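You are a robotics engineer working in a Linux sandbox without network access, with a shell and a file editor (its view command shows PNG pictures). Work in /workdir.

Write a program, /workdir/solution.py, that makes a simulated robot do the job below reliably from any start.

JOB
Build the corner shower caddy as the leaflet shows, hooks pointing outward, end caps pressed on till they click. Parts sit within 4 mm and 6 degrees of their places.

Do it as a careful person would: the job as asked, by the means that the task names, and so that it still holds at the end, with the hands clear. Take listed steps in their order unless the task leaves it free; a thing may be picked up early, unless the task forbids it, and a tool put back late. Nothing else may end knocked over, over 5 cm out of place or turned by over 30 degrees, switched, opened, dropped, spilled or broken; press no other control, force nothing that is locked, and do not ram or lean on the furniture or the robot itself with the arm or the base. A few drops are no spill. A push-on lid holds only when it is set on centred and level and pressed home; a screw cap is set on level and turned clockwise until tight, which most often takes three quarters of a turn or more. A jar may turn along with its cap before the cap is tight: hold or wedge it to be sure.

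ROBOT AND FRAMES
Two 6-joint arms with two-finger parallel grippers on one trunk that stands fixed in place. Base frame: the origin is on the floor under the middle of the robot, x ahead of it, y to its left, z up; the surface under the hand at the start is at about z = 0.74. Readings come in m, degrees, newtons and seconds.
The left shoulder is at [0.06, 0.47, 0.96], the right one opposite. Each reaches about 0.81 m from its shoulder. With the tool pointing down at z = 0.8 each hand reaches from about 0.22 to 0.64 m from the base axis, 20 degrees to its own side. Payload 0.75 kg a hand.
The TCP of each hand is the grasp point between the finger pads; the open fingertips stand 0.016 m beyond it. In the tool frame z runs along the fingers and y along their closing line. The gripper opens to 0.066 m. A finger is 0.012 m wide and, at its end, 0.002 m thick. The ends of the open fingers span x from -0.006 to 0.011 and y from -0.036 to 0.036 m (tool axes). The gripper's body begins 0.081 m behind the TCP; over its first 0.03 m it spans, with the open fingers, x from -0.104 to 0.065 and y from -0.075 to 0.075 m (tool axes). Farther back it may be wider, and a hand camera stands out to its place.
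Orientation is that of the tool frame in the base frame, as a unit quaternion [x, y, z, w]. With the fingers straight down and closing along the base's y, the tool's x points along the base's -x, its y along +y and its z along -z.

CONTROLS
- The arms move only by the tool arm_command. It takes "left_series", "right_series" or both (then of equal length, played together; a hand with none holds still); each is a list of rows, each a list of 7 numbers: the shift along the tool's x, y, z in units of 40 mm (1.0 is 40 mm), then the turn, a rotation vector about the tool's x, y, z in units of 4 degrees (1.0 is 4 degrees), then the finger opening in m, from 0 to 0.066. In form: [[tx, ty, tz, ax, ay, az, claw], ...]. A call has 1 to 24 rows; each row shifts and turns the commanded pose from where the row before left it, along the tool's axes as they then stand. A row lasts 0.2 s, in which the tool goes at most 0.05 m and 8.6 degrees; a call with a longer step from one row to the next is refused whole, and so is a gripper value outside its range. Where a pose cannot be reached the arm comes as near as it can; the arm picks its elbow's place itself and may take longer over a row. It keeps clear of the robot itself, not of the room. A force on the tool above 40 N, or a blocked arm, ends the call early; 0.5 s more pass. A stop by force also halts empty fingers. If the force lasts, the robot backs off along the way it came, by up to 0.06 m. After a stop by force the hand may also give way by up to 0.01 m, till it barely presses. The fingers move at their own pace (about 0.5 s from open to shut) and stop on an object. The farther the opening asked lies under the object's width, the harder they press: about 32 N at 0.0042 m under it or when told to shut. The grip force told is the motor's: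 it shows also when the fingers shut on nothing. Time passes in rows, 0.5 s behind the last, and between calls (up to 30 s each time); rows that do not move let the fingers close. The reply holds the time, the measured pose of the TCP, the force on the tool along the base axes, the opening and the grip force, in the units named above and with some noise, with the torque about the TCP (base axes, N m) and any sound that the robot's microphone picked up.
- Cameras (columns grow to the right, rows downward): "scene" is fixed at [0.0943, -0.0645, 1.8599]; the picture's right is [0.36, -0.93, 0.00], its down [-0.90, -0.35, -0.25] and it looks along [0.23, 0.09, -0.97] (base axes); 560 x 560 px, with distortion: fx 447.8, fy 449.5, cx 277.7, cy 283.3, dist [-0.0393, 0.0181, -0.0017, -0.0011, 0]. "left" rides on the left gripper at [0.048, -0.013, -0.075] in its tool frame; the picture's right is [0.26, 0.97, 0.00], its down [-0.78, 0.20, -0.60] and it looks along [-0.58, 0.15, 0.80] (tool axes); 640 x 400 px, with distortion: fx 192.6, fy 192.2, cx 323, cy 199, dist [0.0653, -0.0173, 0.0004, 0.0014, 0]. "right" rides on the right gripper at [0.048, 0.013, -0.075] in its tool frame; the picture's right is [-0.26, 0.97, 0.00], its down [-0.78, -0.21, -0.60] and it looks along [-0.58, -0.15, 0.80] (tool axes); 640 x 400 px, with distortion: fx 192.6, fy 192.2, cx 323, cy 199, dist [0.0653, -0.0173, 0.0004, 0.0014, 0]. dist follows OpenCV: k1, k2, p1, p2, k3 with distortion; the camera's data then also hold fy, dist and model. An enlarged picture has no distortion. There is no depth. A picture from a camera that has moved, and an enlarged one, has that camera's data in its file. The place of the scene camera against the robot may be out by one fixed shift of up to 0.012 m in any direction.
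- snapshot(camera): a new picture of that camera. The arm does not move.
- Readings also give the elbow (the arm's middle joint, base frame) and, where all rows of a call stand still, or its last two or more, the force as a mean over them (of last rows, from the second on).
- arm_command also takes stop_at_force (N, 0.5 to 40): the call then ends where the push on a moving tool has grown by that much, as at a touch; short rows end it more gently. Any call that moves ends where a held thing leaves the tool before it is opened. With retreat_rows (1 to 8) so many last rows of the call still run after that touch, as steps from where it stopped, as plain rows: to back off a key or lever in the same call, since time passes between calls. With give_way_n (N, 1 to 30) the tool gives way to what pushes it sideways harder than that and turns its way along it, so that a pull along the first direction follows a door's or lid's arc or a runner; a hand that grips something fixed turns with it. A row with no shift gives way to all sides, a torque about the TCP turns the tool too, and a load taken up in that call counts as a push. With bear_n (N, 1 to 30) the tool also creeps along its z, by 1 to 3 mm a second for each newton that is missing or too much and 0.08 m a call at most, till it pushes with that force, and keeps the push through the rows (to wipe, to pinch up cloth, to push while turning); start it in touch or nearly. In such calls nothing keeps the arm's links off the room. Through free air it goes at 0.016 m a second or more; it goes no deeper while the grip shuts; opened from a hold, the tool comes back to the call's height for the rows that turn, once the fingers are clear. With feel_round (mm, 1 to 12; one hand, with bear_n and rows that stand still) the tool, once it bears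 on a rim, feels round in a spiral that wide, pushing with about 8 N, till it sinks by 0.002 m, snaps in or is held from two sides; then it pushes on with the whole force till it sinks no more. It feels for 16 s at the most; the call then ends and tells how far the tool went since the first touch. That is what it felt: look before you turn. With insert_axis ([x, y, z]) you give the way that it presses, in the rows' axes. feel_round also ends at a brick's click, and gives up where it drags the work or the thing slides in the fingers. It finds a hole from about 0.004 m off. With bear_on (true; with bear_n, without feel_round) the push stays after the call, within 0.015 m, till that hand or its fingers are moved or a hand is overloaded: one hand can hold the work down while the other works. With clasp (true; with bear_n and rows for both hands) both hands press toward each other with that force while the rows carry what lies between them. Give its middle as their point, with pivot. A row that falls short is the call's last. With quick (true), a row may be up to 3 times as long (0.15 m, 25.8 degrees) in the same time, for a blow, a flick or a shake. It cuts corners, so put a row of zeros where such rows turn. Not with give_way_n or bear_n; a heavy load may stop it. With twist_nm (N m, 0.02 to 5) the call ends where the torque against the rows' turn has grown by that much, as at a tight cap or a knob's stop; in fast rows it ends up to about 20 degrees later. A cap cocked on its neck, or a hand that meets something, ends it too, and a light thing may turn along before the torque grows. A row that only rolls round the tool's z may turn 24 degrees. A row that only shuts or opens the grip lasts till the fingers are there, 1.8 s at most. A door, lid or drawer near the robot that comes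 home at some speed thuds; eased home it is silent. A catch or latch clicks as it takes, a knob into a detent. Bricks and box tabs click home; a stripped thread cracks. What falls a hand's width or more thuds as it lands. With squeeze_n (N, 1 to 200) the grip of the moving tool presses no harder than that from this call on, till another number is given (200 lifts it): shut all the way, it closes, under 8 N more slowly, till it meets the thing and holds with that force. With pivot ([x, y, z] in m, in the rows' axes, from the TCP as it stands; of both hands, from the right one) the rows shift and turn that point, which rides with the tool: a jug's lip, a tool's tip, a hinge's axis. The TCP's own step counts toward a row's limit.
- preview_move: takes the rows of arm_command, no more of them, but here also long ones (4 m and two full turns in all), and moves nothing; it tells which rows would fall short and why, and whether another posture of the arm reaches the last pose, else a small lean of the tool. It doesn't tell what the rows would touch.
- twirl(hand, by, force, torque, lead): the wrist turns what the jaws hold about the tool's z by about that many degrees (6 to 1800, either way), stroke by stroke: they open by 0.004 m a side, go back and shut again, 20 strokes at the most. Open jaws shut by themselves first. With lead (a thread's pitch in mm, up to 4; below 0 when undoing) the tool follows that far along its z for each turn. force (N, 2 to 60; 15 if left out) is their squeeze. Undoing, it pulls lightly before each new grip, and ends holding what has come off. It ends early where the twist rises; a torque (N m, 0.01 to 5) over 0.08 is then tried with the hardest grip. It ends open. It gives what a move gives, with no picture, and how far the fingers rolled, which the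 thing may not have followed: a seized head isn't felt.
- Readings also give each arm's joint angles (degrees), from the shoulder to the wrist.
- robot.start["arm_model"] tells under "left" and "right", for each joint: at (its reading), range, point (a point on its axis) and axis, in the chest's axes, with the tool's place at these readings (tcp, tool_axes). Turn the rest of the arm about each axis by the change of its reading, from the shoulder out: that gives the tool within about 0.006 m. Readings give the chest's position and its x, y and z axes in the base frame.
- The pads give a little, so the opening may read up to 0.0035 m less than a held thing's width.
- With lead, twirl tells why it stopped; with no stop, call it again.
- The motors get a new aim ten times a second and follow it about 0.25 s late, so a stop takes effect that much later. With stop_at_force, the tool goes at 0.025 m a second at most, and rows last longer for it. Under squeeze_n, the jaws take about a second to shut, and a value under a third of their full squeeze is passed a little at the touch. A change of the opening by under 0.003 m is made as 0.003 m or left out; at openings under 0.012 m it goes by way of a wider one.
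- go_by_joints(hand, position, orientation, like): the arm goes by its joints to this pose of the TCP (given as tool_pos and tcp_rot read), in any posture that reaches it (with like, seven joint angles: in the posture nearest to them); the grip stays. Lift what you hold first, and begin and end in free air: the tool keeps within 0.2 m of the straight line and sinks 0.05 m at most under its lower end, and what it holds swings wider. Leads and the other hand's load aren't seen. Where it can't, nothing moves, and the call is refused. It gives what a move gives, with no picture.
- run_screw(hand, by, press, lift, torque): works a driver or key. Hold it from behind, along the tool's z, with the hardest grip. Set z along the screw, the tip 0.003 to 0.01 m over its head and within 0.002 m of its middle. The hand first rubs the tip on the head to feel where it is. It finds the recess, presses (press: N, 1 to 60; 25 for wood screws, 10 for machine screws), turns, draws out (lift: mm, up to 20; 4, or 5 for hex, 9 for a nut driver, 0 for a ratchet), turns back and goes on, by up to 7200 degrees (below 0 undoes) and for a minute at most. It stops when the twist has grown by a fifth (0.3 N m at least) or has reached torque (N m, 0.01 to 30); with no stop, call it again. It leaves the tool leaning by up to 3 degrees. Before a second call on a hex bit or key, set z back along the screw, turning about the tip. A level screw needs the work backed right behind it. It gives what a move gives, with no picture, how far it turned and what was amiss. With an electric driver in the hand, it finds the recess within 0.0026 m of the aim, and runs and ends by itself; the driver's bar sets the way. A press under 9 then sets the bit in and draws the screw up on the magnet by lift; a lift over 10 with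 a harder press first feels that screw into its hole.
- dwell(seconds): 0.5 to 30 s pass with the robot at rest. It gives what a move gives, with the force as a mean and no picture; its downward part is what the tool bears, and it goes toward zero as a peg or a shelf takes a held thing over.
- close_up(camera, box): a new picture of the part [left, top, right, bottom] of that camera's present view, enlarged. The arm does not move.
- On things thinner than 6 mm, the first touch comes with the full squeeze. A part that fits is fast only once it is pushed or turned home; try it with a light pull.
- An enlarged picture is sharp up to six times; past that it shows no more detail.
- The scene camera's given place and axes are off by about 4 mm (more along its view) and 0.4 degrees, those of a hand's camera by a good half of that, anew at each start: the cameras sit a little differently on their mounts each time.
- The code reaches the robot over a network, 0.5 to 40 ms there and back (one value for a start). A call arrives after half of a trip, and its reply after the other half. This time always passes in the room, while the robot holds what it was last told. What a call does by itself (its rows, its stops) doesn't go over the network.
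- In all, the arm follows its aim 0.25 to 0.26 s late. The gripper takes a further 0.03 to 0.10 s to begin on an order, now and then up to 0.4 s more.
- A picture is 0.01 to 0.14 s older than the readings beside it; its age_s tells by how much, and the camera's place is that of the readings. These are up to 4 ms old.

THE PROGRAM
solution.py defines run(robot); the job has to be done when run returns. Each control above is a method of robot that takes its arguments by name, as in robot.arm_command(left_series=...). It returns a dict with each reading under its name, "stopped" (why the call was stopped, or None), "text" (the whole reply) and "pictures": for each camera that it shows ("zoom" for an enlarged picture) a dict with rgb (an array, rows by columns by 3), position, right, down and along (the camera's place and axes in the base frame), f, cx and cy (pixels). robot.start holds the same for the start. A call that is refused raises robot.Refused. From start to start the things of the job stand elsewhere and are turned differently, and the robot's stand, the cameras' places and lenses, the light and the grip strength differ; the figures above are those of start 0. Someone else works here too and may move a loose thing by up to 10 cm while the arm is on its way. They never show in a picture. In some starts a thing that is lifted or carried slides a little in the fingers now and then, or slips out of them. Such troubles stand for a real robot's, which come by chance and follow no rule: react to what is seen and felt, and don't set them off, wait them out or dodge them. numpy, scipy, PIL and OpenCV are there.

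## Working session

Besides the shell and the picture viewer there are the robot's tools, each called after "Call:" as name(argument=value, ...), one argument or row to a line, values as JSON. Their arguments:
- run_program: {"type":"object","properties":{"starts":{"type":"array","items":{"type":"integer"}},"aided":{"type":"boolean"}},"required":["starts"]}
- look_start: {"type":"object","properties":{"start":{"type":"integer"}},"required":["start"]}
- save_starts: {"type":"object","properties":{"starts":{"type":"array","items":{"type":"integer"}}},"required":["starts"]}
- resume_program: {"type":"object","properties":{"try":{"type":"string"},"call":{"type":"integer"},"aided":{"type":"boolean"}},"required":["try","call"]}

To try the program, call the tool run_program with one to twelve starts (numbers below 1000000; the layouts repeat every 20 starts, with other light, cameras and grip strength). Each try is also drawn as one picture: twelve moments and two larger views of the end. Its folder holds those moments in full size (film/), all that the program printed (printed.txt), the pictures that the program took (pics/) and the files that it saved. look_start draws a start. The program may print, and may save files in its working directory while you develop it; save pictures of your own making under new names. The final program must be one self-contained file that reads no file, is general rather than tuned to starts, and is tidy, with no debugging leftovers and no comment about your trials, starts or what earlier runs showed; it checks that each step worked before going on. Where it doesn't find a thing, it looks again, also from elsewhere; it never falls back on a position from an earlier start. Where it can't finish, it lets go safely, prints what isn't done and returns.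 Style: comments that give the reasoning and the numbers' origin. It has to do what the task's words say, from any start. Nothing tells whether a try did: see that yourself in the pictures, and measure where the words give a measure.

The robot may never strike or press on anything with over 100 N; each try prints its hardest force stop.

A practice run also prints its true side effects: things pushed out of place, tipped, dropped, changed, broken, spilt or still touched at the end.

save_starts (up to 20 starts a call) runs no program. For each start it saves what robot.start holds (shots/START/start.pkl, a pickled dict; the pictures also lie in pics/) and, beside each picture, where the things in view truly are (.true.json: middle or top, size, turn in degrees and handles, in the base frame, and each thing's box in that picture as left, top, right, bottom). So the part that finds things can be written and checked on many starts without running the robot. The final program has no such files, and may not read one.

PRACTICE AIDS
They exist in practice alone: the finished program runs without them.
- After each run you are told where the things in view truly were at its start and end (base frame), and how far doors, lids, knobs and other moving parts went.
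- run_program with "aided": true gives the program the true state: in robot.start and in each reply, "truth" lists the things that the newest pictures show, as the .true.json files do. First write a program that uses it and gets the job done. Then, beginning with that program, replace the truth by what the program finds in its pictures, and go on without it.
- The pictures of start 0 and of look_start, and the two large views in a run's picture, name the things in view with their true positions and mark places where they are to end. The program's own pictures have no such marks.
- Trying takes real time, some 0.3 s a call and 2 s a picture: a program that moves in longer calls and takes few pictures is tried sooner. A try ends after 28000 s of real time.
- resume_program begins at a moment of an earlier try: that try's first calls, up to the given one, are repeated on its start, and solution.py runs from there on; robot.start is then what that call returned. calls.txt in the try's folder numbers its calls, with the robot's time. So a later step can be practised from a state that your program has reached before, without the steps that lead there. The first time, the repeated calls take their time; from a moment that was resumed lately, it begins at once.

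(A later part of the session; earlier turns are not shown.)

```bash
cd /workdir && md5sum solution.py backup/final_046.py runs/046_start440/solution.py runs/047_start459/solution.py && awk 'length>120' solution.py | wc -l; grep -c "dev\.\|#D\|open(\|pickle" solution.py; grep -n "^import\|^from" solution.py; python3 - <<'E'
import numpy as np
D={440:(391,1,-91,361,1,349,3,350,3,350,2,412,1),441:(416,-22,-90,387,-21,374,-20,374,-22,375,-22,437,-20),
442:(410,-2,-92,382,-2,369,-2,369,-2,369,-1,430,-2),443:(407,-6,-92,378,-6,365,-5,364,-5,364,-5,427,-6),
444:(406,-52,-91,377,-52,365,-50,364,-50,364,-50,427,-52),445:(405,-12,-88,376,-13,364,-12,364,-12,365,-12,427,-10),
446:(413,-1,-92,384,1,371,0,371,1,372,2,434,-1),447:(399,-32,-92,370,-31,357,-31,357,-31,358,-30,421,-32),
448:(399,-7,-89,371,-9,356,-9,357,-8,357,-8,418,-8),449:(412,-9,-88,383,-10,371,-9,372,-9,372,-9,433,-7),
450:(398,-26,-89,369,-27,356,-27,356,-26,357,-26,419,-26),451:(406,-48,-91,378,-48,365,-46,365,-47,365,-47,427,-49),
452:(406,-12,-92,378,-11,365,-9,364,-10,364,-10,427,-12),453:(405,-8,-92,376,-7,364,-6,364,-6,363,-7,427,-7),
454:(395,-3,-91,367,-3,355,-1,355,-1,355,-2,416,-2),455:(394,-13,-92,365,-13,353,-12,352,-12,352,-12,415,-14),
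456:(407,-1,-89,379,-3,366,-1,366,-2,365,-1,429,1),457:(410,-44,-92,382,-43,368,-41,370,-41,370,-42,430,-43),
458:(408,-10,-91,380,-10,365,-9,366,-8,366,-9,428,-8),459:(407,-7,-92,378,-6,365,-5,366,-5,365,-5,428,-6)}
R=[]
for d in D.values():
    a=np.radians(d[2]+90);R.append((np.reshape(d[3:],(-1,2))-d[:2])@np.array([[np.cos(a),np.sin(a)],[-np.sin(a),np.cos(a)]]).T)
print('worst offset, mm (drip pan, soap pan, grid, soap, pot):',np.linalg.norm(np.array(R)-[[-28.5,0],[-41.5,0],[-41.5,0],[-41.5,0],[20.5,0]],axis=-1).max(0).round(1))
E
grep -H Mishap runs/04[67]_*/printed.txt | sed 's/runs\/0.._start//;s/\/printed.txt//' | cut -c1-100
```

```text
41f28eb40c4eec14832d523ad3d631a7  solution.py
41f28eb40c4eec14832d523ad3d631a7  backup/final_046.py
41f28eb40c4eec14832d523ad3d631a7  runs/046_start440/solution.py
41f28eb40c4eec14832d523ad3d631a7  runs/047_start459/solution.py
0
0
4:from where they read. So everything is lined up by eye: the program knows the shape of each part and
14:from itertools import product
16:import cv2
17:import numpy as np
18:from scipy.spatial import ConvexHull, cKDTree
19:from scipy.spatial.transform import Rotation
worst offset, mm (drip pan, soap pan, grid, soap, pot): [1.6 2.1 2.1 2.1 2.4]
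440:Mishap: the drain grid has moved
449:Mishap: the legs are not where the rack should have them
449:Mishap: the fingers missed the base
449:Mishap: the base is not where it was
450:Mishap: the soap pan is not where it was
450:Mishap: the left arm cannot reach there
454:Mishap: the right arm stopped in row 6 (right hand): the held thing left the tool; the commanded
456:Mishap: the left arm stopped in row 6 (left hand): the held thing left the tool; the commanded p
456:Mishap: the right arm stopped in row 6 (right hand): the held thing left the tool; the commanded
457:Mishap: the soap is not where it was
458:Mishap: the drain grid has moved
459:Mishap: the end cap is not where it was
```

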